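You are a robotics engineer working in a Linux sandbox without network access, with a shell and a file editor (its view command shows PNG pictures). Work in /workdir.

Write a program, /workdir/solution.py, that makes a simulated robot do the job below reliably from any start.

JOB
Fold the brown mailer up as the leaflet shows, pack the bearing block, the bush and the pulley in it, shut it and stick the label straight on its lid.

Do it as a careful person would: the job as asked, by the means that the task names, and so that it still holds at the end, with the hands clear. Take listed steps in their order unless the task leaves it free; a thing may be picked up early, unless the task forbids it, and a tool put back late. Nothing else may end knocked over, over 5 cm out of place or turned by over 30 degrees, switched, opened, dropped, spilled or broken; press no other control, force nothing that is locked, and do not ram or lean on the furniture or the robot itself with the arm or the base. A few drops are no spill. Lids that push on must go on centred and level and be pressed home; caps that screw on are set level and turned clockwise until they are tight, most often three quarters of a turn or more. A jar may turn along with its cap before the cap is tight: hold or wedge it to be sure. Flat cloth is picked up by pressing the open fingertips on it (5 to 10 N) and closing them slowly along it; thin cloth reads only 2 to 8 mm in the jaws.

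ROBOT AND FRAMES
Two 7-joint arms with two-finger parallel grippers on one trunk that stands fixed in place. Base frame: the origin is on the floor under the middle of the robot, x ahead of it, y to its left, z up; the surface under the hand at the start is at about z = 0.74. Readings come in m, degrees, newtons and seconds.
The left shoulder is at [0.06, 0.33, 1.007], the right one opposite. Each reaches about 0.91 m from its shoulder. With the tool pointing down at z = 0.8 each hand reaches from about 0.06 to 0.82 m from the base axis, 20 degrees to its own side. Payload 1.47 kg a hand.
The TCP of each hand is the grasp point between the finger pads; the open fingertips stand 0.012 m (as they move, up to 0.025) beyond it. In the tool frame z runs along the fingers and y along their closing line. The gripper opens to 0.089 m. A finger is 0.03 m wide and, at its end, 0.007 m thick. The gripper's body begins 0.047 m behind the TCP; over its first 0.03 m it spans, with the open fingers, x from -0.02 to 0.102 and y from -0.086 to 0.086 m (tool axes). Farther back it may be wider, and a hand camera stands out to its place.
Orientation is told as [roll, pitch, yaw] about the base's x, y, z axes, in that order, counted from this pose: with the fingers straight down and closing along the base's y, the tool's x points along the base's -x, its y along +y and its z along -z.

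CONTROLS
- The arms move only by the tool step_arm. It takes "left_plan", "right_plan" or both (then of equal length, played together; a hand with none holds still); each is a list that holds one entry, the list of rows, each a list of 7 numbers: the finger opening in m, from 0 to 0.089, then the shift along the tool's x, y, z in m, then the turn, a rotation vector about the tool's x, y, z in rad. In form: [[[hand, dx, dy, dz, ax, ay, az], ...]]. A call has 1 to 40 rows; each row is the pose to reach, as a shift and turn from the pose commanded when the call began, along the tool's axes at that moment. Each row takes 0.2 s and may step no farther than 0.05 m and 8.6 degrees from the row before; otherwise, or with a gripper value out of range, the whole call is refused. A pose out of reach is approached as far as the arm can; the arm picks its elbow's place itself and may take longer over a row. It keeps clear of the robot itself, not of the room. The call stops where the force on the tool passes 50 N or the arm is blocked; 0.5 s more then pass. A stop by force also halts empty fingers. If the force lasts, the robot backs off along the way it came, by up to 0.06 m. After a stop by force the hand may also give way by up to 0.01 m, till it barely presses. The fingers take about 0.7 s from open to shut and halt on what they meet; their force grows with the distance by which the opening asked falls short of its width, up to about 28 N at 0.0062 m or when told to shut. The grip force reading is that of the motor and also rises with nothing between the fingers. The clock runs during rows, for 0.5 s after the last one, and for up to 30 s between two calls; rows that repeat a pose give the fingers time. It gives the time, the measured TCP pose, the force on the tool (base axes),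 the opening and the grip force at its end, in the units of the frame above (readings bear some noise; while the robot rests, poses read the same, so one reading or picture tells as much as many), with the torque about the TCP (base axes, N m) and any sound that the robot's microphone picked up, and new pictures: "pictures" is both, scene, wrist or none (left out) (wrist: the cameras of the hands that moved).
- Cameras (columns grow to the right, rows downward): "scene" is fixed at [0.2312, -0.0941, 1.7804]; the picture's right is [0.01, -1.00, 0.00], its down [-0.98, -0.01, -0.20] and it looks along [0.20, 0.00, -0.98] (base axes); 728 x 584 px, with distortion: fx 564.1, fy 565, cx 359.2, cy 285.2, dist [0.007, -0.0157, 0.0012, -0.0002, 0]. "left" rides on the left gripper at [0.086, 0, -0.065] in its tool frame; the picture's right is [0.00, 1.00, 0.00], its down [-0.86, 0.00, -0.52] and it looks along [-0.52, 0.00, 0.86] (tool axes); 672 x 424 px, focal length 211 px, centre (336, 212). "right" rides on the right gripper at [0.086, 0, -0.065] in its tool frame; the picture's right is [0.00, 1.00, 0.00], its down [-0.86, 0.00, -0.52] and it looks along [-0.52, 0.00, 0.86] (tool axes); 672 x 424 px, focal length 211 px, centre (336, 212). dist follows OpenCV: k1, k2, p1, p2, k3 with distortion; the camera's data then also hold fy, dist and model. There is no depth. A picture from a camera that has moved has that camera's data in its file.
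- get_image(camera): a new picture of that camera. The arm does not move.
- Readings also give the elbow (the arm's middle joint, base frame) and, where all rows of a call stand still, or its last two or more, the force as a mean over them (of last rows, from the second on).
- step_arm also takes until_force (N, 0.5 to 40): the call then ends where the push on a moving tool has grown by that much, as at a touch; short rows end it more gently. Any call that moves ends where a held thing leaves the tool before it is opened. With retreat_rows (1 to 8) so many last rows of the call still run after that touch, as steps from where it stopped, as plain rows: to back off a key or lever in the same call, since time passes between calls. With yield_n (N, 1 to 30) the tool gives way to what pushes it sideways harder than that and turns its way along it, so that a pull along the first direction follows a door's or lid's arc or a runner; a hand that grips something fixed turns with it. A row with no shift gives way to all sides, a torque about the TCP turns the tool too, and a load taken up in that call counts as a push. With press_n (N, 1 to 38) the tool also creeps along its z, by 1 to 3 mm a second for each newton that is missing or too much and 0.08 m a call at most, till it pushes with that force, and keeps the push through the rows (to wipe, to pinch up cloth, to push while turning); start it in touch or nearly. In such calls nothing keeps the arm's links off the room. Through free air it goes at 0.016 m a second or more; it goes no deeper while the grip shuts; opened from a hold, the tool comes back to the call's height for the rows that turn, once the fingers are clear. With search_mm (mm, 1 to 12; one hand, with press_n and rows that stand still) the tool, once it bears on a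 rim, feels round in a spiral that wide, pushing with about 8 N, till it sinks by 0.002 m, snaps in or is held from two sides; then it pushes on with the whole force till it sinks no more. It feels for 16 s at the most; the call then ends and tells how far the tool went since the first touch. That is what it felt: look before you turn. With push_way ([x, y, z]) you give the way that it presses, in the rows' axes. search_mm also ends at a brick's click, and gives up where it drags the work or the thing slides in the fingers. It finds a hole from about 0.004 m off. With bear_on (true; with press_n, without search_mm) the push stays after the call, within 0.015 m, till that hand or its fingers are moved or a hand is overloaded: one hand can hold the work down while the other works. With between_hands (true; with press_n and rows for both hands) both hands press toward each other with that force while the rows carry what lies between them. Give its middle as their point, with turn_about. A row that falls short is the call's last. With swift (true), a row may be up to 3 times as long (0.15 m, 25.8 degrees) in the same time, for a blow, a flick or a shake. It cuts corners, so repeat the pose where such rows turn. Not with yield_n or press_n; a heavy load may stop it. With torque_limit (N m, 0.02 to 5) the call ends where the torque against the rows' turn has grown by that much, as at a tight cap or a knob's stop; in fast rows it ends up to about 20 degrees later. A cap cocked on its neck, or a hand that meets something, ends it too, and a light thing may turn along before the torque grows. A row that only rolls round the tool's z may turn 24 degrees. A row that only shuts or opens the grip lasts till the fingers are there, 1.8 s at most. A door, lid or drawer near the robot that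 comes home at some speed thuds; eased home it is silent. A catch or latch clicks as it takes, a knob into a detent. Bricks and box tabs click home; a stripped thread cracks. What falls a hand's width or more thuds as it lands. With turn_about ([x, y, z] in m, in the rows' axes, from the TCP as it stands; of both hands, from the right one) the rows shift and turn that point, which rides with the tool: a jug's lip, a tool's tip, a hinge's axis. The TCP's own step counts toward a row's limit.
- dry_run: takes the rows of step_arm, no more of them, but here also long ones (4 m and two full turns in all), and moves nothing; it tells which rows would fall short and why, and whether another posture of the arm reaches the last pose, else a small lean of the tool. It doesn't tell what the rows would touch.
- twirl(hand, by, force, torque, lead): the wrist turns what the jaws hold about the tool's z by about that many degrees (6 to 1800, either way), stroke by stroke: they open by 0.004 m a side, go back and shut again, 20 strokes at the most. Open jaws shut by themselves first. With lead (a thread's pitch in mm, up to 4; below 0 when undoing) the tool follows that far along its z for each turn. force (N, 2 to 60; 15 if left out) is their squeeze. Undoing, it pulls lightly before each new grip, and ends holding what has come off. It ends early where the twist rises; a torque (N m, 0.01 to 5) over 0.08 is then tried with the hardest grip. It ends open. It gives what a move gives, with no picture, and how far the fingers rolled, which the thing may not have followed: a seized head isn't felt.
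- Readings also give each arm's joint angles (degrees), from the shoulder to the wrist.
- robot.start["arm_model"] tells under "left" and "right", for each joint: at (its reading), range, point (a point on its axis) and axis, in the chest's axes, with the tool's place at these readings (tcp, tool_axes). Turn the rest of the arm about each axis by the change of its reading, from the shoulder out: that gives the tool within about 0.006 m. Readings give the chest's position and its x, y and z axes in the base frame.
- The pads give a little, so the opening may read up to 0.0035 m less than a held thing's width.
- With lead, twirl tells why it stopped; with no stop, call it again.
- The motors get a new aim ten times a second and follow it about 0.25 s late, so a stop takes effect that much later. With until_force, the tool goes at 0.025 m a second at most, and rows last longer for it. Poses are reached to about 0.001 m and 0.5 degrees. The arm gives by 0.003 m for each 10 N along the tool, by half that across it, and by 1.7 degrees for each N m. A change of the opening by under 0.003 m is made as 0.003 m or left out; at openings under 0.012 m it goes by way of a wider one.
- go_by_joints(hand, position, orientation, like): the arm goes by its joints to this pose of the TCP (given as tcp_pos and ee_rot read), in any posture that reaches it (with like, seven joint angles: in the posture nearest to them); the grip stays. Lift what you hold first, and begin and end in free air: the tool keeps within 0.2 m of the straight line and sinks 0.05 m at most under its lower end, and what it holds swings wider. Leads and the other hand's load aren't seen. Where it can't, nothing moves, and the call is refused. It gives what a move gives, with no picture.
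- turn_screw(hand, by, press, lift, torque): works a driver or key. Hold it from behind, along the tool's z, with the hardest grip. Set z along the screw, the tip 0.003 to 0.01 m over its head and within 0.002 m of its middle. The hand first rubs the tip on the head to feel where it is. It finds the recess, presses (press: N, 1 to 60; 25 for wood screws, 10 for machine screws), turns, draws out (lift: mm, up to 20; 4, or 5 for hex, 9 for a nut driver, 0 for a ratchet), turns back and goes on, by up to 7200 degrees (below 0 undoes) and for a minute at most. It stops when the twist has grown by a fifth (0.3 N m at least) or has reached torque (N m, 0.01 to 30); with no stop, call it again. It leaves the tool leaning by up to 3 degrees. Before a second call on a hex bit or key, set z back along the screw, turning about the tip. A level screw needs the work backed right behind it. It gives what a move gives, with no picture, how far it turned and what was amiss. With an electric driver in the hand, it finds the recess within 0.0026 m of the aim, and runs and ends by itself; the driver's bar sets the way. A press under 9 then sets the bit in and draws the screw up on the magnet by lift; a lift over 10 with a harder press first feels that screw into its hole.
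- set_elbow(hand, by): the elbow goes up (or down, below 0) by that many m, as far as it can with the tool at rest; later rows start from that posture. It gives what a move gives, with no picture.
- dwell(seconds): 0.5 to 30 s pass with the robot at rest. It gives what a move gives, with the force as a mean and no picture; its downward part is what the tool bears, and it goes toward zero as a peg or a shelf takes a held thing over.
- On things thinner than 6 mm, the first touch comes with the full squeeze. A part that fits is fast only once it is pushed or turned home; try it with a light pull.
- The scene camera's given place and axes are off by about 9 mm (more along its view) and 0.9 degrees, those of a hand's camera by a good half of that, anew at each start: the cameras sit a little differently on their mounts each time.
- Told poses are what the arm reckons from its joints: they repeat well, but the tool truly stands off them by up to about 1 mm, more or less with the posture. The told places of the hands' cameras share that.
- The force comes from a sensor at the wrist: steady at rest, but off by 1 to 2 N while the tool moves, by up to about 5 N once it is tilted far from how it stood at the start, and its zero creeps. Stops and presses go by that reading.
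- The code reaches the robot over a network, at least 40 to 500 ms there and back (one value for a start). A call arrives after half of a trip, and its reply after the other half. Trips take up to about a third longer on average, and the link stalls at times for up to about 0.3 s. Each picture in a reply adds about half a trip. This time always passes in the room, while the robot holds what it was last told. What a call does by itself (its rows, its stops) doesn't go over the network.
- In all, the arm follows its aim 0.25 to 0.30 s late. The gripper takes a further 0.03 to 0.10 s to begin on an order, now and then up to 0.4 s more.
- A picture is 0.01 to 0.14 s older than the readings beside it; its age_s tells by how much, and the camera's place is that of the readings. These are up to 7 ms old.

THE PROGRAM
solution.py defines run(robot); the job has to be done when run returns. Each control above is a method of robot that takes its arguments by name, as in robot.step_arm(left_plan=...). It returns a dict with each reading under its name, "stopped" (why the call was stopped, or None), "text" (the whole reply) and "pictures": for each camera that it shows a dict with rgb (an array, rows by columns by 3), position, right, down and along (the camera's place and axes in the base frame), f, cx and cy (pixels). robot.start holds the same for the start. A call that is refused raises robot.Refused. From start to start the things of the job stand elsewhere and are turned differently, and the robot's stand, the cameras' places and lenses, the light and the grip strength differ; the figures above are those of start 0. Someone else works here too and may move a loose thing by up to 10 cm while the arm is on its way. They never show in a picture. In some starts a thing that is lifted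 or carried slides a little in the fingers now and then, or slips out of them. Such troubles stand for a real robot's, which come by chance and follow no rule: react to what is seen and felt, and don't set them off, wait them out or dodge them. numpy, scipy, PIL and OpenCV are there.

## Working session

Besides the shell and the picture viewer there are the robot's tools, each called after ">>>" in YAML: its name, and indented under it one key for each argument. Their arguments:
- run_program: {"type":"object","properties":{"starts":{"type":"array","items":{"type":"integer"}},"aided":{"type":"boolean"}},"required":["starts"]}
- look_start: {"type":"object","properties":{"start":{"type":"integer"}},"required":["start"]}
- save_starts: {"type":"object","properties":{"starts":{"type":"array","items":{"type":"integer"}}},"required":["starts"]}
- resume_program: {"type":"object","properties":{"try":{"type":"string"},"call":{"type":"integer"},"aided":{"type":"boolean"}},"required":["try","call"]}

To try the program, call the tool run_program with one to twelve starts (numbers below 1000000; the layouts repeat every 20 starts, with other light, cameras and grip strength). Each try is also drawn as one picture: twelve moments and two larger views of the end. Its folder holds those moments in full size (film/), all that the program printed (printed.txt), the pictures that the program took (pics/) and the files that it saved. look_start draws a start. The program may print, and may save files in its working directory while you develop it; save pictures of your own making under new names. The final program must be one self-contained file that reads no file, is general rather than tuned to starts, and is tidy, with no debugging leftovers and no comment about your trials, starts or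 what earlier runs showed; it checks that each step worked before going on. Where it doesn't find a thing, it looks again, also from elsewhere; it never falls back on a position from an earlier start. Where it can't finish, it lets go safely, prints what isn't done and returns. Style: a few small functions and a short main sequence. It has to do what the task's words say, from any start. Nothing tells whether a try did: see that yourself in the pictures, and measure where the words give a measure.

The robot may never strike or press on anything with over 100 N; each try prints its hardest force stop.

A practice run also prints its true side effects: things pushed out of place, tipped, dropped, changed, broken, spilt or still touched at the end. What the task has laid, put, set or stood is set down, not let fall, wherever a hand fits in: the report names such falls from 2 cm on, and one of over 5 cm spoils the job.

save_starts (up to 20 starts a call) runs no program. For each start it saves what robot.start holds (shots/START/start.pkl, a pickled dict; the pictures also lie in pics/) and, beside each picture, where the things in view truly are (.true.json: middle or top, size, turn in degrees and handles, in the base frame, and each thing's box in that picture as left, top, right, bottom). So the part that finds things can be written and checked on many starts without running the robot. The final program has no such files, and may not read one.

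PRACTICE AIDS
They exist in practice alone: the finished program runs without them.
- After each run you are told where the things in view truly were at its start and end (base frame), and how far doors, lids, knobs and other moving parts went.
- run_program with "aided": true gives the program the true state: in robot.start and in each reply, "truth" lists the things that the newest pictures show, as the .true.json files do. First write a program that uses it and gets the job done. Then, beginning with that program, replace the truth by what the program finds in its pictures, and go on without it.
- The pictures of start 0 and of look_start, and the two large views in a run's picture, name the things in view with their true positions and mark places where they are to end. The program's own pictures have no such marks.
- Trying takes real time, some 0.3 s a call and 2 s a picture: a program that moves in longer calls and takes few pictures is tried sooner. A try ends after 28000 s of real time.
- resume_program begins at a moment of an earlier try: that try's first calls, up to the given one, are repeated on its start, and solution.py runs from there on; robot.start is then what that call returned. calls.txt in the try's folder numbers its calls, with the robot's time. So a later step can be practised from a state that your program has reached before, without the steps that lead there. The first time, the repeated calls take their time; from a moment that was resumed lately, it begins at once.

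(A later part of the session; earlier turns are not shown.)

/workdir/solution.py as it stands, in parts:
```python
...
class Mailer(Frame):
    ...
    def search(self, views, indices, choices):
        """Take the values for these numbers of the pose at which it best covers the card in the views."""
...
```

View /workdir/runs/158_start72/film.png

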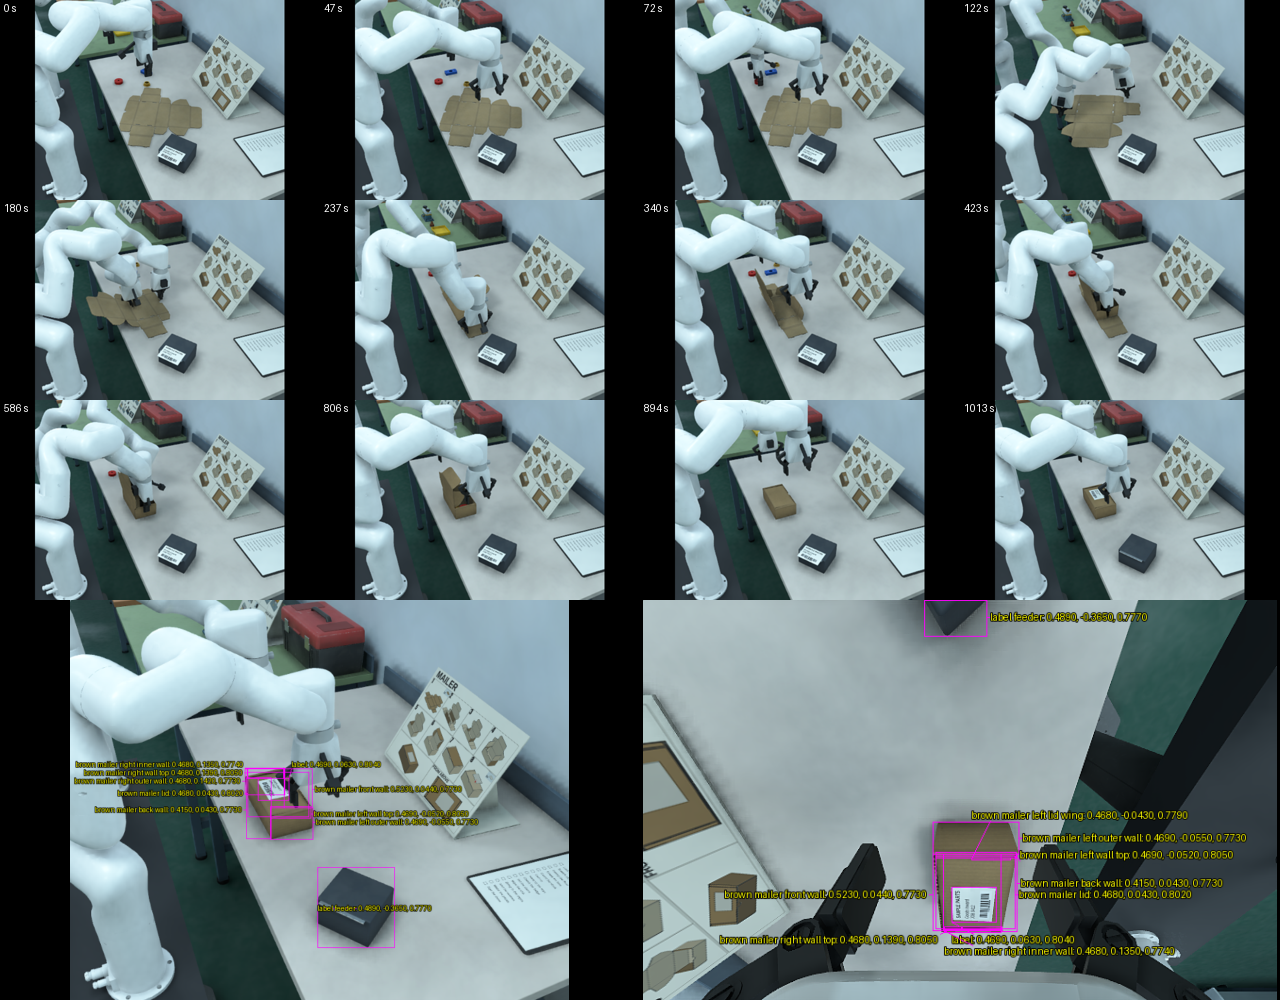

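>>> run_program:
  starts: [75,76,79,80,81,82,83]

```text
start 75: the program ran to its end; ended at 895 s after 417 calls; force stops 0; side effects: none; picture: runs/162_start75/film.png
truly, at the start (base frame, m): brown mailer middle [0.573, 0.14, 0.741], turned -176.0 degrees; bearing block middle [0.442, 0.297, 0.748], turned 139.0 degrees; brown mailer inside top [0.573, 0.136, 0.743], turned -176.0 degrees; bush middle [0.389, 0.485, 0.748], turned -39.0 degrees; pulley middle [0.536, 0.415, 0.748], turned -47.0 degrees; label middle [0.417, -0.259, 0.815], turned -124.0 degrees; brown mailer right lid wing middle [0.475, -0.037, 0.741], turned to 0.0 degrees (shut 90.0, open 0.0); brown mailer right back ear middle [0.461, 0.048, 0.741], turned to 0.0 degrees (shut 90.0, open 0.0); brown mailer lid middle [0.585, -0.029, 0.741], turned to -0.0 degrees (shut 90.0, open 0.0); brown mailer back wall middle [0.579, 0.055, 0.741], turned to -0.0 degrees (shut 90.0, open 0.0); brown mailer right outer wall middle [0.443, 0.131, 0.741], turned to -0.0 degrees (shut 90.0, open 0.0); brown mailer tuck flap middle [0.591, -0.109, 0.741], turned to -0.0 degrees (shut 90.0, open 0.0); brown mailer right wall top middle [0.409, 0.128, 0.741], turned to 0.0 degrees (shut 90.0, open 0.0); brown mailer right inner wall middle [0.374, 0.126, 0.741], turned to 0.0 degrees (shut 90.0, open 0.0); label feeder middle [0.458, -0.287, 0.777], turned -124.0 degrees; brown mailer left lid wing middle [0.695, -0.021, 0.741], turned to 0.0 degrees (shut 90.0, open 0.0)
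truly, at the end (base frame, m): label middle [0.469, 0.128, 0.804], turned -88.0 degrees; brown mailer left wall top middle [0.474, 0.017, 0.804], turned to 93.2 degrees (shut 90.0, open 0.0); brown mailer right wall top middle [0.466, 0.207, 0.805], turned to 86.6 degrees (shut 90.0, open 0.0); brown mailer left outer wall middle [0.474, 0.014, 0.773], turned to 89.6 degrees (shut 90.0, open 0.0); brown mailer right outer wall middle [0.466, 0.211, 0.773], turned to 89.6 degrees (shut 90.0, open 0.0); brown mailer left lid wing middle [0.473, 0.025, 0.779], turned to 89.8 degrees (shut 90.0, open 0.0); brown mailer right lid wing middle [0.465, 0.198, 0.779], turned to 91.6 degrees (shut 90.0, open 0.0); brown mailer left inner wall middle [0.474, 0.021, 0.773], turned to 86.2 degrees (shut 90.0, open 0.0); brown mailer right inner wall middle [0.466, 0.203, 0.774], turned to 92.7 degrees (shut 90.0, open 0.0); brown mailer lid middle [0.47, 0.112, 0.802], turned to 91.3 degrees (shut 90.0, open 0.0); label feeder middle [0.458, -0.287, 0.777], turned -124.0 degrees; brown mailer front wall middle [0.524, 0.114, 0.773], turned to 89.2 degrees (shut 90.0, open 0.0); brown mailer back wall middle [0.417, 0.11, 0.773], turned to 91.2 degrees (shut 90.0, open 0.0); leaflet middle [0.905, 0.229, 0.873], turned -89.0 degrees
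truly, parts that move: brown mailer right lid wing turns from 90 (shut) to 0 (open) degrees: 0 at the start, 0 to 172 on the way, 91.6 at the end; brown mailer right back ear turns from 90 (shut) to 0 (open) degrees: 0 at the start, -16.3 to 164 on the way, 89.5 at the end; brown mailer lid turns from 90 (shut) to 0 (open) degrees: -0 at the start, -7.2 to 91.4 on the way, 91.3 at the end; brown mailer back wall turns from 90 (shut) to 0 (open) degrees: -0 at the start, -0 to 143.4 on the way, 91.2 at the end; brown mailer right outer wall turns from 90 (shut) to 0 (open) degrees: -0 at the start, -0 to 90.4 on the way, 89.6 at the end; brown mailer tuck flap turns from 90 (shut) to 0 (open) degrees: -0 at the start, -0 to 117.6 on the way, 88.3 at the end; brown mailer right wall top turns from 90 (shut) to 0 (open) degrees: 0 at the start, -0.4 to 89.7 on the way, 86.6 at the end; brown mailer right inner wall turns from 90 (shut) to 0 (open) degrees: 0 at the start, -0.4 to 130.9 on the way, 92.7 at the end
The mailer is folded, packed, shut and labelled.

start 76: the program ran to its end; ended at 943 s after 397 calls; force stops 0; side effects: none; picture: runs/162_start76/film.png
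truly, at the start (base frame, m): brown mailer middle [0.513, 0.027, 0.741], turned 136.0 degrees; bearing block middle [0.321, 0.324, 0.748], turned 22.0 degrees; brown mailer inside top [0.51, 0.024, 0.743], turned 136.0 degrees; bush middle [0.435, 0.433, 0.748], turned 132.0 degrees; pulley middle [0.582, 0.345, 0.748], turned -136.0 degrees; label middle [0.416, -0.36, 0.815], turned -90.0 degrees; brown mailer lid middle [0.395, -0.095, 0.741], turned to -0.0 degrees (shut 90.0, open 0.0); brown mailer back wall middle [0.454, -0.035, 0.741], turned to -0.0 degrees (shut 90.0, open 0.0); brown mailer right lid wing middle [0.316, -0.019, 0.741], turned to 0.0 degrees (shut 90.0, open 0.0); brown mailer right back ear middle [0.369, 0.049, 0.741], turned to 0.0 degrees (shut 90.0, open 0.0); brown mailer tuck flap middle [0.34, -0.153, 0.741], turned to -0.0 degrees (shut 90.0, open 0.0); brown mailer right outer wall middle [0.419, 0.117, 0.741], turned to -0.0 degrees (shut 90.0, open 0.0); brown mailer left lid wing middle [0.475, -0.172, 0.741], turned to 0.0 degrees (shut 90.0, open 0.0); brown mailer right inner wall middle [0.37, 0.165, 0.741], turned to 0.0 degrees (shut 90.0, open 0.0); brown mailer left back ear middle [0.54, -0.116, 0.741], turned to 0.0 degrees (shut 90.0, open 0.0); brown mailer right wall top middle [0.394, 0.141, 0.741], turned to 0.0 degrees (shut 90.0, open 0.0)
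truly, at the end (base frame, m): label middle [0.467, 0.03, 0.804], turned -87.0 degrees; brown mailer left wall top middle [0.469, -0.084, 0.805], turned to 87.0 degrees (shut 90.0, open 0.0); brown mailer right wall top middle [0.463, 0.106, 0.805], turned to 89.3 degrees (shut 90.0, open 0.0); brown mailer left outer wall middle [0.469, -0.087, 0.773], turned to 89.6 degrees (shut 90.0, open 0.0); brown mailer right outer wall middle [0.463, 0.11, 0.773], turned to 89.6 degrees (shut 90.0, open 0.0); brown mailer left lid wing middle [0.467, -0.075, 0.779], turned to 92.5 degrees (shut 90.0, open 0.0); brown mailer left inner wall middle [0.468, -0.08, 0.774], turned to 92.3 degrees (shut 90.0, open 0.0); brown mailer right lid wing middle [0.463, 0.097, 0.779], turned to 92.4 degrees (shut 90.0, open 0.0); brown mailer right inner wall middle [0.463, 0.102, 0.774], turned to 90.0 degrees (shut 90.0, open 0.0); label feeder middle [0.466, -0.36, 0.777], turned -90.0 degrees; brown mailer lid middle [0.466, 0.011, 0.802], turned to 91.3 degrees (shut 90.0, open 0.0); brown mailer front wall middle [0.52, 0.013, 0.773], turned to 89.2 degrees (shut 90.0, open 0.0); brown mailer back wall middle [0.413, 0.01, 0.773], turned to 91.2 degrees (shut 90.0, open 0.0); leaflet middle [0.824, 0.0, 0.873], turned -90.0 degrees
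truly, parts that move: brown mailer lid turns from 90 (shut) to 0 (open) degrees: -0 at the start, -8.3 to 91.4 on the way, 91.3 at the end; brown mailer back wall turns from 90 (shut) to 0 (open) degrees: -0 at the start, -0 to 145 on the way, 91.2 at the end; brown mailer right lid wing turns from 90 (shut) to 0 (open) degrees: 0 at the start, 0 to 172 on the way, 92.4 at the end; brown mailer right back ear turns from 90 (shut) to 0 (open) degrees: 0 at the start, -20.4 to 165.4 on the way, 89.5 at the end; brown mailer tuck flap turns from 90 (shut) to 0 (open) degrees: -0 at the start, -0 to 116.7 on the way, 88.3 at the end; brown mailer right outer wall turns from 90 (shut) to 0 (open) degrees: -0 at the start, -0 to 90.4 on the way, 89.6 at the end; brown mailer left lid wing turns from 90 (shut) to 0 (open) degrees: 0 at the start, -9 to 172 on the way, 92.5 at the end; brown mailer right inner wall turns from 90 (shut) to 0 (open) degrees: 0 at the start, 0 to 132.1 on the way, 90 at the end
The mailer is folded, packed, shut and labelled.

start 79: the program ran to its end; ended at 957 s after 415 calls; force stops 0; side effects: none; picture: runs/162_start79/film.png
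truly, at the start (base frame, m): brown mailer middle [0.647, -0.042, 0.741], turned 120.0 degrees; bearing block middle [0.566, 0.269, 0.748], turned 114.0 degrees; brown mailer inside top [0.644, -0.044, 0.743], turned 120.0 degrees; bush middle [0.539, 0.378, 0.748], turned 115.0 degrees; pulley middle [0.692, 0.225, 0.748], turned -62.0 degrees; label middle [0.595, -0.381, 0.815], turned -84.0 degrees; brown mailer right inner wall middle [0.549, 0.131, 0.741], turned to 0.0 degrees (shut 90.0, open 0.0); brown mailer tuck flap middle [0.431, -0.166, 0.741], turned to -0.0 degrees (shut 90.0, open 0.0); brown mailer right lid wing middle [0.445, -0.031, 0.741], turned to 0.0 degrees (shut 90.0, open 0.0); brown mailer right wall top middle [0.566, 0.101, 0.741], turned to 0.0 degrees (shut 90.0, open 0.0); brown mailer lid middle [0.5, -0.126, 0.741], turned to -0.0 degrees (shut 90.0, open 0.0); brown mailer right back ear middle [0.515, 0.019, 0.741], turned to 0.0 degrees (shut 90.0, open 0.0); brown mailer right outer wall middle [0.583, 0.071, 0.741], turned to -0.0 degrees (shut 90.0, open 0.0); brown mailer back wall middle [0.573, -0.085, 0.741], turned to -0.0 degrees (shut 90.0, open 0.0); brown mailer left lid wing middle [0.555, -0.222, 0.741], turned to 0.0 degrees (shut 90.0, open 0.0); brown mailer right front ear middle [0.661, 0.103, 0.741], turned to -0.0 degrees (shut 90.0, open 0.0)
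truly, at the end (base frame, m): label middle [0.536, 0.022, 0.804], turned -94.0 degrees; brown mailer right wall top middle [0.542, 0.098, 0.805], turned to 86.7 degrees (shut 90.0, open 0.0); brown mailer left wall top middle [0.525, -0.092, 0.805], turned to 87.3 degrees (shut 90.0, open 0.0); brown mailer right outer wall middle [0.542, 0.101, 0.773], turned to 89.6 degrees (shut 90.0, open 0.0); brown mailer left outer wall middle [0.525, -0.095, 0.773], turned to 89.6 degrees (shut 90.0, open 0.0); brown mailer right lid wing middle [0.54, 0.089, 0.779], turned to 92.1 degrees (shut 90.0, open 0.0); brown mailer right inner wall middle [0.542, 0.094, 0.774], turned to 92.7 degrees (shut 90.0, open 0.0); brown mailer left lid wing middle [0.525, -0.083, 0.779], turned to 92.1 degrees (shut 90.0, open 0.0); brown mailer left inner wall middle [0.525, -0.088, 0.774], turned to 92.0 degrees (shut 90.0, open 0.0); brown mailer lid middle [0.533, 0.003, 0.802], turned to 91.3 degrees (shut 90.0, open 0.0); label feeder middle [0.645, -0.376, 0.777], turned -84.0 degrees; brown mailer front wall middle [0.588, -0.002, 0.773], turned to 89.2 degrees (shut 90.0, open 0.0); brown mailer back wall middle [0.48, 0.008, 0.773], turned to 91.2 degrees (shut 90.0, open 0.0)
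truly, parts that move: brown mailer right inner wall turns from 90 (shut) to 0 (open) degrees: 0 at the start, 0 to 131.2 on the way, 92.7 at the end; brown mailer tuck flap turns from 90 (shut) to 0 (open) degrees: -0 at the start, -0 to 117.8 on the way, 88.2 at the end; brown mailer right lid wing turns from 90 (shut) to 0 (open) degrees: 0 at the start, 0 to 172 on the way, 92.1 at the end; brown mailer right wall top turns from 90 (shut) to 0 (open) degrees: 0 at the start, -0.2 to 89 on the way, 86.7 at the end; brown mailer lid turns from 90 (shut) to 0 (open) degrees: -0 at the start, -6 to 91.4 on the way, 91.3 at the end; brown mailer right back ear turns from 90 (shut) to 0 (open) degrees: 0 at the start, -19.1 to 163.8 on the way, 89.5 at the end; brown mailer right outer wall turns from 90 (shut) to 0 (open) degrees: -0 at the start, -0.1 to 90.4 on the way, 89.6 at the end; brown mailer back wall turns from 90 (shut) to 0 (open) degrees: -0 at the start, -0.1 to 144.5 on the way, 91.2 at the end
The mailer is folded, packed, shut and labelled.

start 80: the program ran to its end; ended at 842 s after 426 calls; force stops 0; side effects: none; picture: runs/162_start80/film.png
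truly, at the start (base frame, m): brown mailer middle [0.572, -0.072, 0.741], turned 42.0 degrees; bearing block middle [0.329, 0.185, 0.748], turned -83.0 degrees; brown mailer inside top [0.57, -0.069, 0.743], turned 42.0 degrees; bush middle [0.418, 0.24, 0.748], turned 10.0 degrees; pulley middle [0.518, 0.296, 0.748], turned -79.0 degrees; label middle [0.547, -0.437, 0.815], turned -103.0 degrees; brown mailer right lid wing middle [0.542, 0.128, 0.741], turned to 0.0 degrees (shut 90.0, open 0.0); brown mailer tuck flap middle [0.406, 0.114, 0.741], turned to -0.0 degrees (shut 90.0, open 0.0); brown mailer left outer wall middle [0.475, -0.159, 0.741], turned to -0.0 degrees (shut 90.0, open 0.0); brown mailer left wall top middle [0.449, -0.182, 0.741], turned to 0.0 degrees (shut 90.0, open 0.0); brown mailer left back ear middle [0.428, -0.088, 0.741], turned to 0.0 degrees (shut 90.0, open 0.0); brown mailer left inner wall middle [0.424, -0.205, 0.741], turned to 0.0 degrees (shut 90.0, open 0.0); brown mailer lid middle [0.46, 0.054, 0.741], turned to -0.0 degrees (shut 90.0, open 0.0); brown mailer left front ear middle [0.539, -0.214, 0.741], turned to -0.0 degrees (shut 90.0, open 0.0); brown mailer right back ear middle [0.605, 0.069, 0.741], turned to 0.0 degrees (shut 90.0, open 0.0); brown mailer left lid wing middle [0.377, -0.019, 0.741], turned to 0.0 degrees (shut 90.0, open 0.0)
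truly, at the end (base frame, m): label middle [0.472, 0.01, 0.804], turned -88.0 degrees; brown mailer left wall top middle [0.469, -0.105, 0.805], turned to 86.6 degrees (shut 90.0, open 0.0); brown mailer right wall top middle [0.471, 0.086, 0.805], turned to 85.8 degrees (shut 90.0, open 0.0); brown mailer left outer wall middle [0.469, -0.108, 0.773], turned to 89.6 degrees (shut 90.0, open 0.0); brown mailer right outer wall middle [0.471, 0.089, 0.773], turned to 89.6 degrees (shut 90.0, open 0.0); brown mailer left lid wing middle [0.468, -0.096, 0.779], turned to 91.2 degrees (shut 90.0, open 0.0); brown mailer right lid wing middle [0.469, 0.077, 0.779], turned to 90.9 degrees (shut 90.0, open 0.0); brown mailer left inner wall middle [0.469, -0.101, 0.774], turned to 92.7 degrees (shut 90.0, open 0.0); brown mailer right inner wall middle [0.471, 0.082, 0.774], turned to 93.5 degrees (shut 90.0, open 0.0); brown mailer lid middle [0.47, -0.01, 0.802], turned to 91.3 degrees (shut 90.0, open 0.0); brown mailer front wall middle [0.524, -0.01, 0.773], turned to 89.2 degrees (shut 90.0, open 0.0); brown mailer back wall middle [0.417, -0.009, 0.773], turned to 91.2 degrees (shut 90.0, open 0.0); label feeder middle [0.596, -0.449, 0.777], turned -103.0 degrees; leaflet middle [0.879, -0.029, 0.873], turned -87.0 degrees
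truly, parts that move: brown mailer right lid wing turns from 90 (shut) to 0 (open) degrees: 0 at the start, 0 to 172 on the way, 90.9 at the end; brown mailer tuck flap turns from 90 (shut) to 0 (open) degrees: -0 at the start, -0 to 115.6 on the way, 88.3 at the end; brown mailer left outer wall turns from 90 (shut) to 0 (open) degrees: -0 at the start, -0.2 to 90.4 on the way, 89.6 at the end; brown mailer left wall top turns from 90 (shut) to 0 (open) degrees: 0 at the start, -0.6 to 88.1 on the way, 86.6 at the end; brown mailer left back ear turns from 90 (shut) to 0 (open) degrees: 0 at the start, -16.9 to 165.3 on the way, 89.5 at the end; brown mailer left inner wall turns from 90 (shut) to 0 (open) degrees: 0 at the start, -0.4 to 134.2 on the way, 92.7 at the end; brown mailer lid turns from 90 (shut) to 0 (open) degrees: -0 at the start, -7.9 to 91.4 on the way, 91.3 at the end; brown mailer left front ear turns from 90 (shut) to 0 (open) degrees: -0 at the start, -7 to 163 on the way, 89.5 at the end
The mailer is folded, packed, shut and labelled.

start 81: the program ran to its end; ended at 833 s after 423 calls; force stops 0; side effects: none; picture: runs/162_start81/film.png
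truly, at the start (base frame, m): brown mailer middle [0.484, -0.053, 0.741], turned 29.0 degrees; bearing block middle [0.358, 0.299, 0.748], turned 106.0 degrees; brown mailer inside top [0.482, -0.05, 0.743], turned 29.0 degrees; bush middle [0.582, 0.371, 0.748], turned 116.0 degrees; pulley middle [0.556, 0.282, 0.748], turned 98.0 degrees; label middle [0.542, -0.422, 0.815], turned -76.0 degrees; brown mailer left outer wall middle [0.37, -0.116, 0.741], turned to -0.0 degrees (shut 90.0, open 0.0); brown mailer left wall top middle [0.34, -0.133, 0.741], turned to -0.0 degrees (shut 90.0, open 0.0); brown mailer left back ear middle [0.339, -0.037, 0.741], turned to 0.0 degrees (shut 90.0, open 0.0); brown mailer left inner wall middle [0.31, -0.15, 0.741], turned to 0.0 degrees (shut 90.0, open 0.0); brown mailer right lid wing middle [0.497, 0.149, 0.741], turned to 0.0 degrees (shut 90.0, open 0.0); brown mailer left front ear middle [0.421, -0.184, 0.741], turned to -0.0 degrees (shut 90.0, open 0.0); brown mailer back wall middle [0.442, 0.022, 0.741], turned to -0.0 degrees (shut 90.0, open 0.0); brown mailer front wall middle [0.525, -0.127, 0.741], turned to 0.0 degrees (shut 90.0, open 0.0); brown mailer left lid wing middle [0.305, 0.041, 0.741], turned to 0.0 degrees (shut 90.0, open 0.0); brown mailer tuck flap middle [0.362, 0.165, 0.741], turned to -0.0 degrees (shut 90.0, open 0.0)
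truly, at the end (base frame, m): label middle [0.471, 0.012, 0.804], turned -90.0 degrees; brown mailer left wall top middle [0.47, -0.103, 0.805], turned to 86.1 degrees (shut 90.0, open 0.0); brown mailer right wall top middle [0.47, 0.088, 0.805], turned to 84.9 degrees (shut 90.0, open 0.0); brown mailer left outer wall middle [0.47, -0.106, 0.773], turned to 89.6 degrees (shut 90.0, open 0.0); brown mailer right outer wall middle [0.47, 0.091, 0.773], turned to 89.6 degrees (shut 90.0, open 0.0); brown mailer left lid wing middle [0.469, -0.094, 0.779], turned to 91.2 degrees (shut 90.0, open 0.0); brown mailer left inner wall middle [0.47, -0.099, 0.774], turned to 93.2 degrees (shut 90.0, open 0.0); brown mailer right inner wall middle [0.47, 0.084, 0.774], turned to 94.5 degrees (shut 90.0, open 0.0); brown mailer lid middle [0.469, -0.007, 0.802], turned to 91.4 degrees (shut 90.0, open 0.0); brown mailer front wall middle [0.524, -0.007, 0.773], turned to 89.2 degrees (shut 90.0, open 0.0); brown mailer back wall middle [0.416, -0.007, 0.773], turned to 91.2 degrees (shut 90.0, open 0.0); label feeder middle [0.59, -0.41, 0.777], turned -76.0 degrees; leaflet middle [0.878, 0.047, 0.873], turned -86.0 degrees
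truly, parts that move: brown mailer left outer wall turns from 90 (shut) to 0 (open) degrees: -0 at the start, -0.1 to 90.4 on the way, 89.6 at the end; brown mailer left wall top turns from 90 (shut) to 0 (open) degrees: -0 at the start, -0.6 to 88.9 on the way, 86.1 at the end; brown mailer left back ear turns from 90 (shut) to 0 (open) degrees: 0 at the start, -18.1 to 165.8 on the way, 89.5 at the end; brown mailer left inner wall turns from 90 (shut) to 0 (open) degrees: 0 at the start, -0.4 to 131.6 on the way, 93.2 at the end; brown mailer right lid wing turns from 90 (shut) to 0 (open) degrees: 0 at the start, 0 to 172 on the way, 90.9 at the end; brown mailer left front ear turns from 90 (shut) to 0 (open) degrees: -0 at the start, -6.7 to 163 on the way, 89.5 at the end; brown mailer back wall turns from 90 (shut) to 0 (open) degrees: -0 at the start, -0 to 144.1 on the way, 91.2 at the end; brown mailer front wall turns from 90 (shut) to 0 (open) degrees: 0 at the start, 0 to 139.7 on the way, 89.2 at the end
slide the blank into place: a pose is out of reach
The mailer is folded, packed, shut and labelled.

start 82: the program ran to its end; ended at 957 s after 426 calls; force stops 0; side effects: none; picture: runs/162_start82/film.png
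truly, at the start (base frame, m): brown mailer middle [0.572, 0.009, 0.741], turned 157.0 degrees; bearing block middle [0.687, 0.416, 0.748], turned 42.0 degrees; brown mailer inside top [0.571, 0.005, 0.743], turned 157.0 degrees; bush middle [0.48, 0.245, 0.748], turned -42.0 degrees; pulley middle [0.708, 0.242, 0.748], turned -138.0 degrees; label middle [0.603, -0.288, 0.815], turned -111.0 degrees; brown mailer right lid wing middle [0.405, -0.106, 0.741], turned to 0.0 degrees (shut 90.0, open 0.0); brown mailer lid middle [0.507, -0.148, 0.741], turned to -0.0 degrees (shut 90.0, open 0.0); brown mailer tuck flap middle [0.476, -0.222, 0.741], turned to -0.0 degrees (shut 90.0, open 0.0); brown mailer right back ear middle [0.43, -0.024, 0.741], turned to 0.0 degrees (shut 90.0, open 0.0); brown mailer back wall middle [0.539, -0.071, 0.741], turned to -0.0 degrees (shut 90.0, open 0.0); brown mailer left lid wing middle [0.609, -0.19, 0.741], turned to 0.0 degrees (shut 90.0, open 0.0); brown mailer right front ear middle [0.495, 0.132, 0.741], turned to -0.0 degrees (shut 90.0, open 0.0); brown mailer right outer wall middle [0.452, 0.058, 0.741], turned to -0.0 degrees (shut 90.0, open 0.0); brown mailer left back ear middle [0.65, -0.115, 0.741], turned to 0.0 degrees (shut 90.0, open 0.0); brown mailer right wall top middle [0.42, 0.072, 0.741], turned to 0.0 degrees (shut 90.0, open 0.0)
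truly, at the end (base frame, m): label middle [0.47, 0.117, 0.804], turned -87.0 degrees; brown mailer left wall top middle [0.475, 0.003, 0.805], turned to 87.8 degrees (shut 90.0, open 0.0); brown mailer right wall top middle [0.466, 0.193, 0.805], turned to 89.6 degrees (shut 90.0, open 0.0); brown mailer left outer wall middle [0.476, -0.001, 0.773], turned to 89.6 degrees (shut 90.0, open 0.0); brown mailer right outer wall middle [0.466, 0.196, 0.773], turned to 89.6 degrees (shut 90.0, open 0.0); brown mailer left lid wing middle [0.474, 0.012, 0.779], turned to 92.1 degrees (shut 90.0, open 0.0); brown mailer right lid wing middle [0.466, 0.184, 0.779], turned to 91.1 degrees (shut 90.0, open 0.0); brown mailer left inner wall middle [0.475, 0.006, 0.774], turned to 91.5 degrees (shut 90.0, open 0.0); brown mailer right inner wall middle [0.467, 0.189, 0.774], turned to 89.8 degrees (shut 90.0, open 0.0); brown mailer lid middle [0.471, 0.098, 0.802], turned to 91.3 degrees (shut 90.0, open 0.0); brown mailer front wall middle [0.525, 0.1, 0.773], turned to 89.2 degrees (shut 90.0, open 0.0); brown mailer back wall middle [0.418, 0.095, 0.773], turned to 91.2 degrees (shut 90.0, open 0.0); label feeder middle [0.65, -0.306, 0.777], turned -111.0 degrees
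truly, parts that move: brown mailer right lid wing turns from 90 (shut) to 0 (open) degrees: 0 at the start, 0 to 172 on the way, 91.1 at the end; brown mailer lid turns from 90 (shut) to 0 (open) degrees: -0 at the start, -7.5 to 91.3 on the way, 91.3 at the end; brown mailer tuck flap turns from 90 (shut) to 0 (open) degrees: -0 at the start, -0 to 118.4 on the way, 88.3 at the end; brown mailer right back ear turns from 90 (shut) to 0 (open) degrees: 0 at the start, -13.2 to 164.8 on the way, 89.5 at the end; brown mailer back wall turns from 90 (shut) to 0 (open) degrees: -0 at the start, -0 to 142.4 on the way, 91.2 at the end; brown mailer left lid wing turns from 90 (shut) to 0 (open) degrees: 0 at the start, -9.4 to 172 on the way, 92.1 at the end; brown mailer right front ear turns from 90 (shut) to 0 (open) degrees: -0 at the start, -1.1 to 163.3 on the way, 89.5 at the end; brown mailer right outer wall turns from 90 (shut) to 0 (open) degrees: -0 at the start, -0 to 90.4 on the way, 89.6 at the end
The mailer is folded, packed, shut and labelled.

start 83: the program ran to its end; ended at 890 s after 428 calls; force stops 0; side effects: none; picture: runs/162_start83/film.png
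truly, at the start (base frame, m): brown mailer middle [0.386, -0.068, 0.741], turned -94.0 degrees; bearing block middle [0.295, 0.192, 0.748], turned 160.0 degrees; brown mailer inside top [0.39, -0.068, 0.743], turned -94.0 degrees; bush middle [0.443, 0.233, 0.748], turned -167.0 degrees; pulley middle [0.587, 0.106, 0.748], turned 22.0 degrees; label middle [0.448, -0.363, 0.815], turned -109.0 degrees; brown mailer right lid wing middle [0.548, -0.189, 0.741], turned to 0.0 degrees (shut 90.0, open 0.0); label feeder middle [0.496, -0.379, 0.777], turned -109.0 degrees; brown mailer right back ear middle [0.462, -0.192, 0.741], turned to 0.0 degrees (shut 90.0, open 0.0); brown mailer left inner wall middle [0.399, 0.131, 0.741], turned to 0.0 degrees (shut 90.0, open 0.0); brown mailer lid middle [0.555, -0.079, 0.741], turned to -0.0 degrees (shut 90.0, open 0.0); brown mailer left wall top middle [0.397, 0.097, 0.741], turned to 0.0 degrees (shut 90.0, open 0.0); brown mailer tuck flap middle [0.635, -0.084, 0.741], turned to -0.0 degrees (shut 90.0, open 0.0); brown mailer back wall middle [0.471, -0.073, 0.741], turned to -0.0 degrees (shut 90.0, open 0.0); brown mailer left outer wall middle [0.394, 0.062, 0.741], turned to -0.0 degrees (shut 90.0, open 0.0); brown mailer right wall top middle [0.375, -0.232, 0.741], turned to 0.0 degrees (shut 90.0, open 0.0)
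truly, at the end (base frame, m): label middle [0.466, 0.041, 0.804], turned -88.0 degrees; brown mailer left wall top middle [0.467, -0.073, 0.805], turned to 87.7 degrees (shut 90.0, open 0.0); brown mailer right wall top middle [0.464, 0.117, 0.805], turned to 84.2 degrees (shut 90.0, open 0.0); brown mailer left outer wall middle [0.467, -0.076, 0.773], turned to 89.6 degrees (shut 90.0, open 0.0); brown mailer left lid wing middle [0.465, -0.064, 0.779], turned to 91.4 degrees (shut 90.0, open 0.0); brown mailer right outer wall middle [0.464, 0.121, 0.773], turned to 89.6 degrees (shut 90.0, open 0.0); brown mailer left inner wall middle [0.467, -0.069, 0.774], turned to 91.7 degrees (shut 90.0, open 0.0); brown mailer right lid wing middle [0.463, 0.109, 0.779], turned to 91.3 degrees (shut 90.0, open 0.0); brown mailer right inner wall middle [0.464, 0.114, 0.774], turned to 95.1 degrees (shut 90.0, open 0.0); brown mailer lid middle [0.465, 0.022, 0.802], turned to 91.4 degrees (shut 90.0, open 0.0); label feeder middle [0.496, -0.379, 0.777], turned -109.0 degrees; brown mailer front wall middle [0.52, 0.023, 0.773], turned to 89.2 degrees (shut 90.0, open 0.0); brown mailer back wall middle [0.412, 0.021, 0.773], turned to 91.2 degrees (shut 90.0, open 0.0); leaflet middle [0.821, -0.084, 0.873], turned -86.0 degrees
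truly, parts that move: brown mailer right lid wing turns from 90 (shut) to 0 (open) degrees: 0 at the start, 0 to 172 on the way, 91.3 at the end; brown mailer right back ear turns from 90 (shut) to 0 (open) degrees: 0 at the start, -17.5 to 163.4 on the way, 89.5 at the end; brown mailer left inner wall turns from 90 (shut) to 0 (open) degrees: 0 at the start, 0 to 133.6 on the way, 91.7 at the end; brown mailer lid turns from 90 (shut) to 0 (open) degrees: -0 at the start, -7.4 to 91.4 on the way, 91.4 at the end; brown mailer left wall top turns from 90 (shut) to 0 (open) degrees: 0 at the start, -0.6 to 92.7 on the way, 87.7 at the end; brown mailer tuck flap turns from 90 (shut) to 0 (open) degrees: -0 at the start, -0 to 117.4 on the way, 88.2 at the end; brown mailer back wall turns from 90 (shut) to 0 (open) degrees: -0 at the start, -0 to 143.9 on the way, 91.2 at the end; brown mailer left outer wall turns from 90 (shut) to 0 (open) degrees: -0 at the start, -0.2 to 90.5 on the way, 89.6 at the end
The mailer is folded, packed, shut and labelled.
```

```bash
cd /workdir && cp -r src old/src13 && python3 - <<'P'
import ast,re,collections
s=open('solution.py').read(); t=ast.parse(s)
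words=collections.Counter(re.findall(r'[A-Za-z_]\w*', s))
defs=set()
for n in ast.walk(t):
    if isinstance(n,(ast.FunctionDef,ast.ClassDef)): defs.add(n.name)
    if isinstance(n,ast.Name) and isinstance(n.ctx,ast.Store): defs.add(n.id)
    if isinstance(n,ast.alias): defs.add(n.asname or n.name)
print('once only:',[d for d in defs if words[d]<2])
for f in ast.walk(t):
    if isinstance(f,ast.FunctionDef):
        loads={n.id for n in ast.walk(f) if isinstance(n,ast.Name) and isinstance(n.ctx,ast.Load)}
        st={n.id for n in ast.walk(f) if isinstance(n,ast.Name) and isinstance(n.ctx,ast.Store)}|{a.arg for a in f.args.args}
        u=st-loads-{'_','self'}
        if u: print(f.name,u)
print(max(map(len,s.splitlines())), [l.strip()[:110] for l in s.splitlines() if re.search(r'open\(|pickle|truth|DEV|start \d|trial',l)])
print([l[l.index('#'):] for l in s.splitlines() if '  # ' in l])
P
md5sum solution.py runs/162_start75/solution.py
```

```text
once only: ['run', '__getitem__']
150 []
['# of a wrist from its shoulder', "# where the hand's camera stands out", '# a stop also takes the load off the idle hand', '# the places that a plan of the table shows', '# how far a camera may sit from its told place and axes', '# what each hangs on, where its crease lies, and its corners where x > 0', '# stages of a side flap', '# the flaps that are bent but not locked', '# the frame in which it is worked on', "# one arm may be in the other's way", '# the hand swings about on the way, so this is done high over the lid', '# middle of the smallest circle round the blank', '# a turn that is made on the way, without calling at the pivot', '# to land on a blank that has rocked over onto its lid', '# spread fingers keep the blank from turning, but their tips curl in under a harder push',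 '# a wall that is not locked would spring open and wedge between the fingers', '# colour, width in the jaws, where along it they grip, their place in the mailer and their lean there', '# along the mailer', "# where the fingertips take the label: toward the hand's side, and toward its foot", "# so much may be the label's droop"]
fe15a2c478addcceaf54c6b958c0912e  solution.py
fe15a2c478addcceaf54c6b958c0912e  runs/162_start75/solution.py
```

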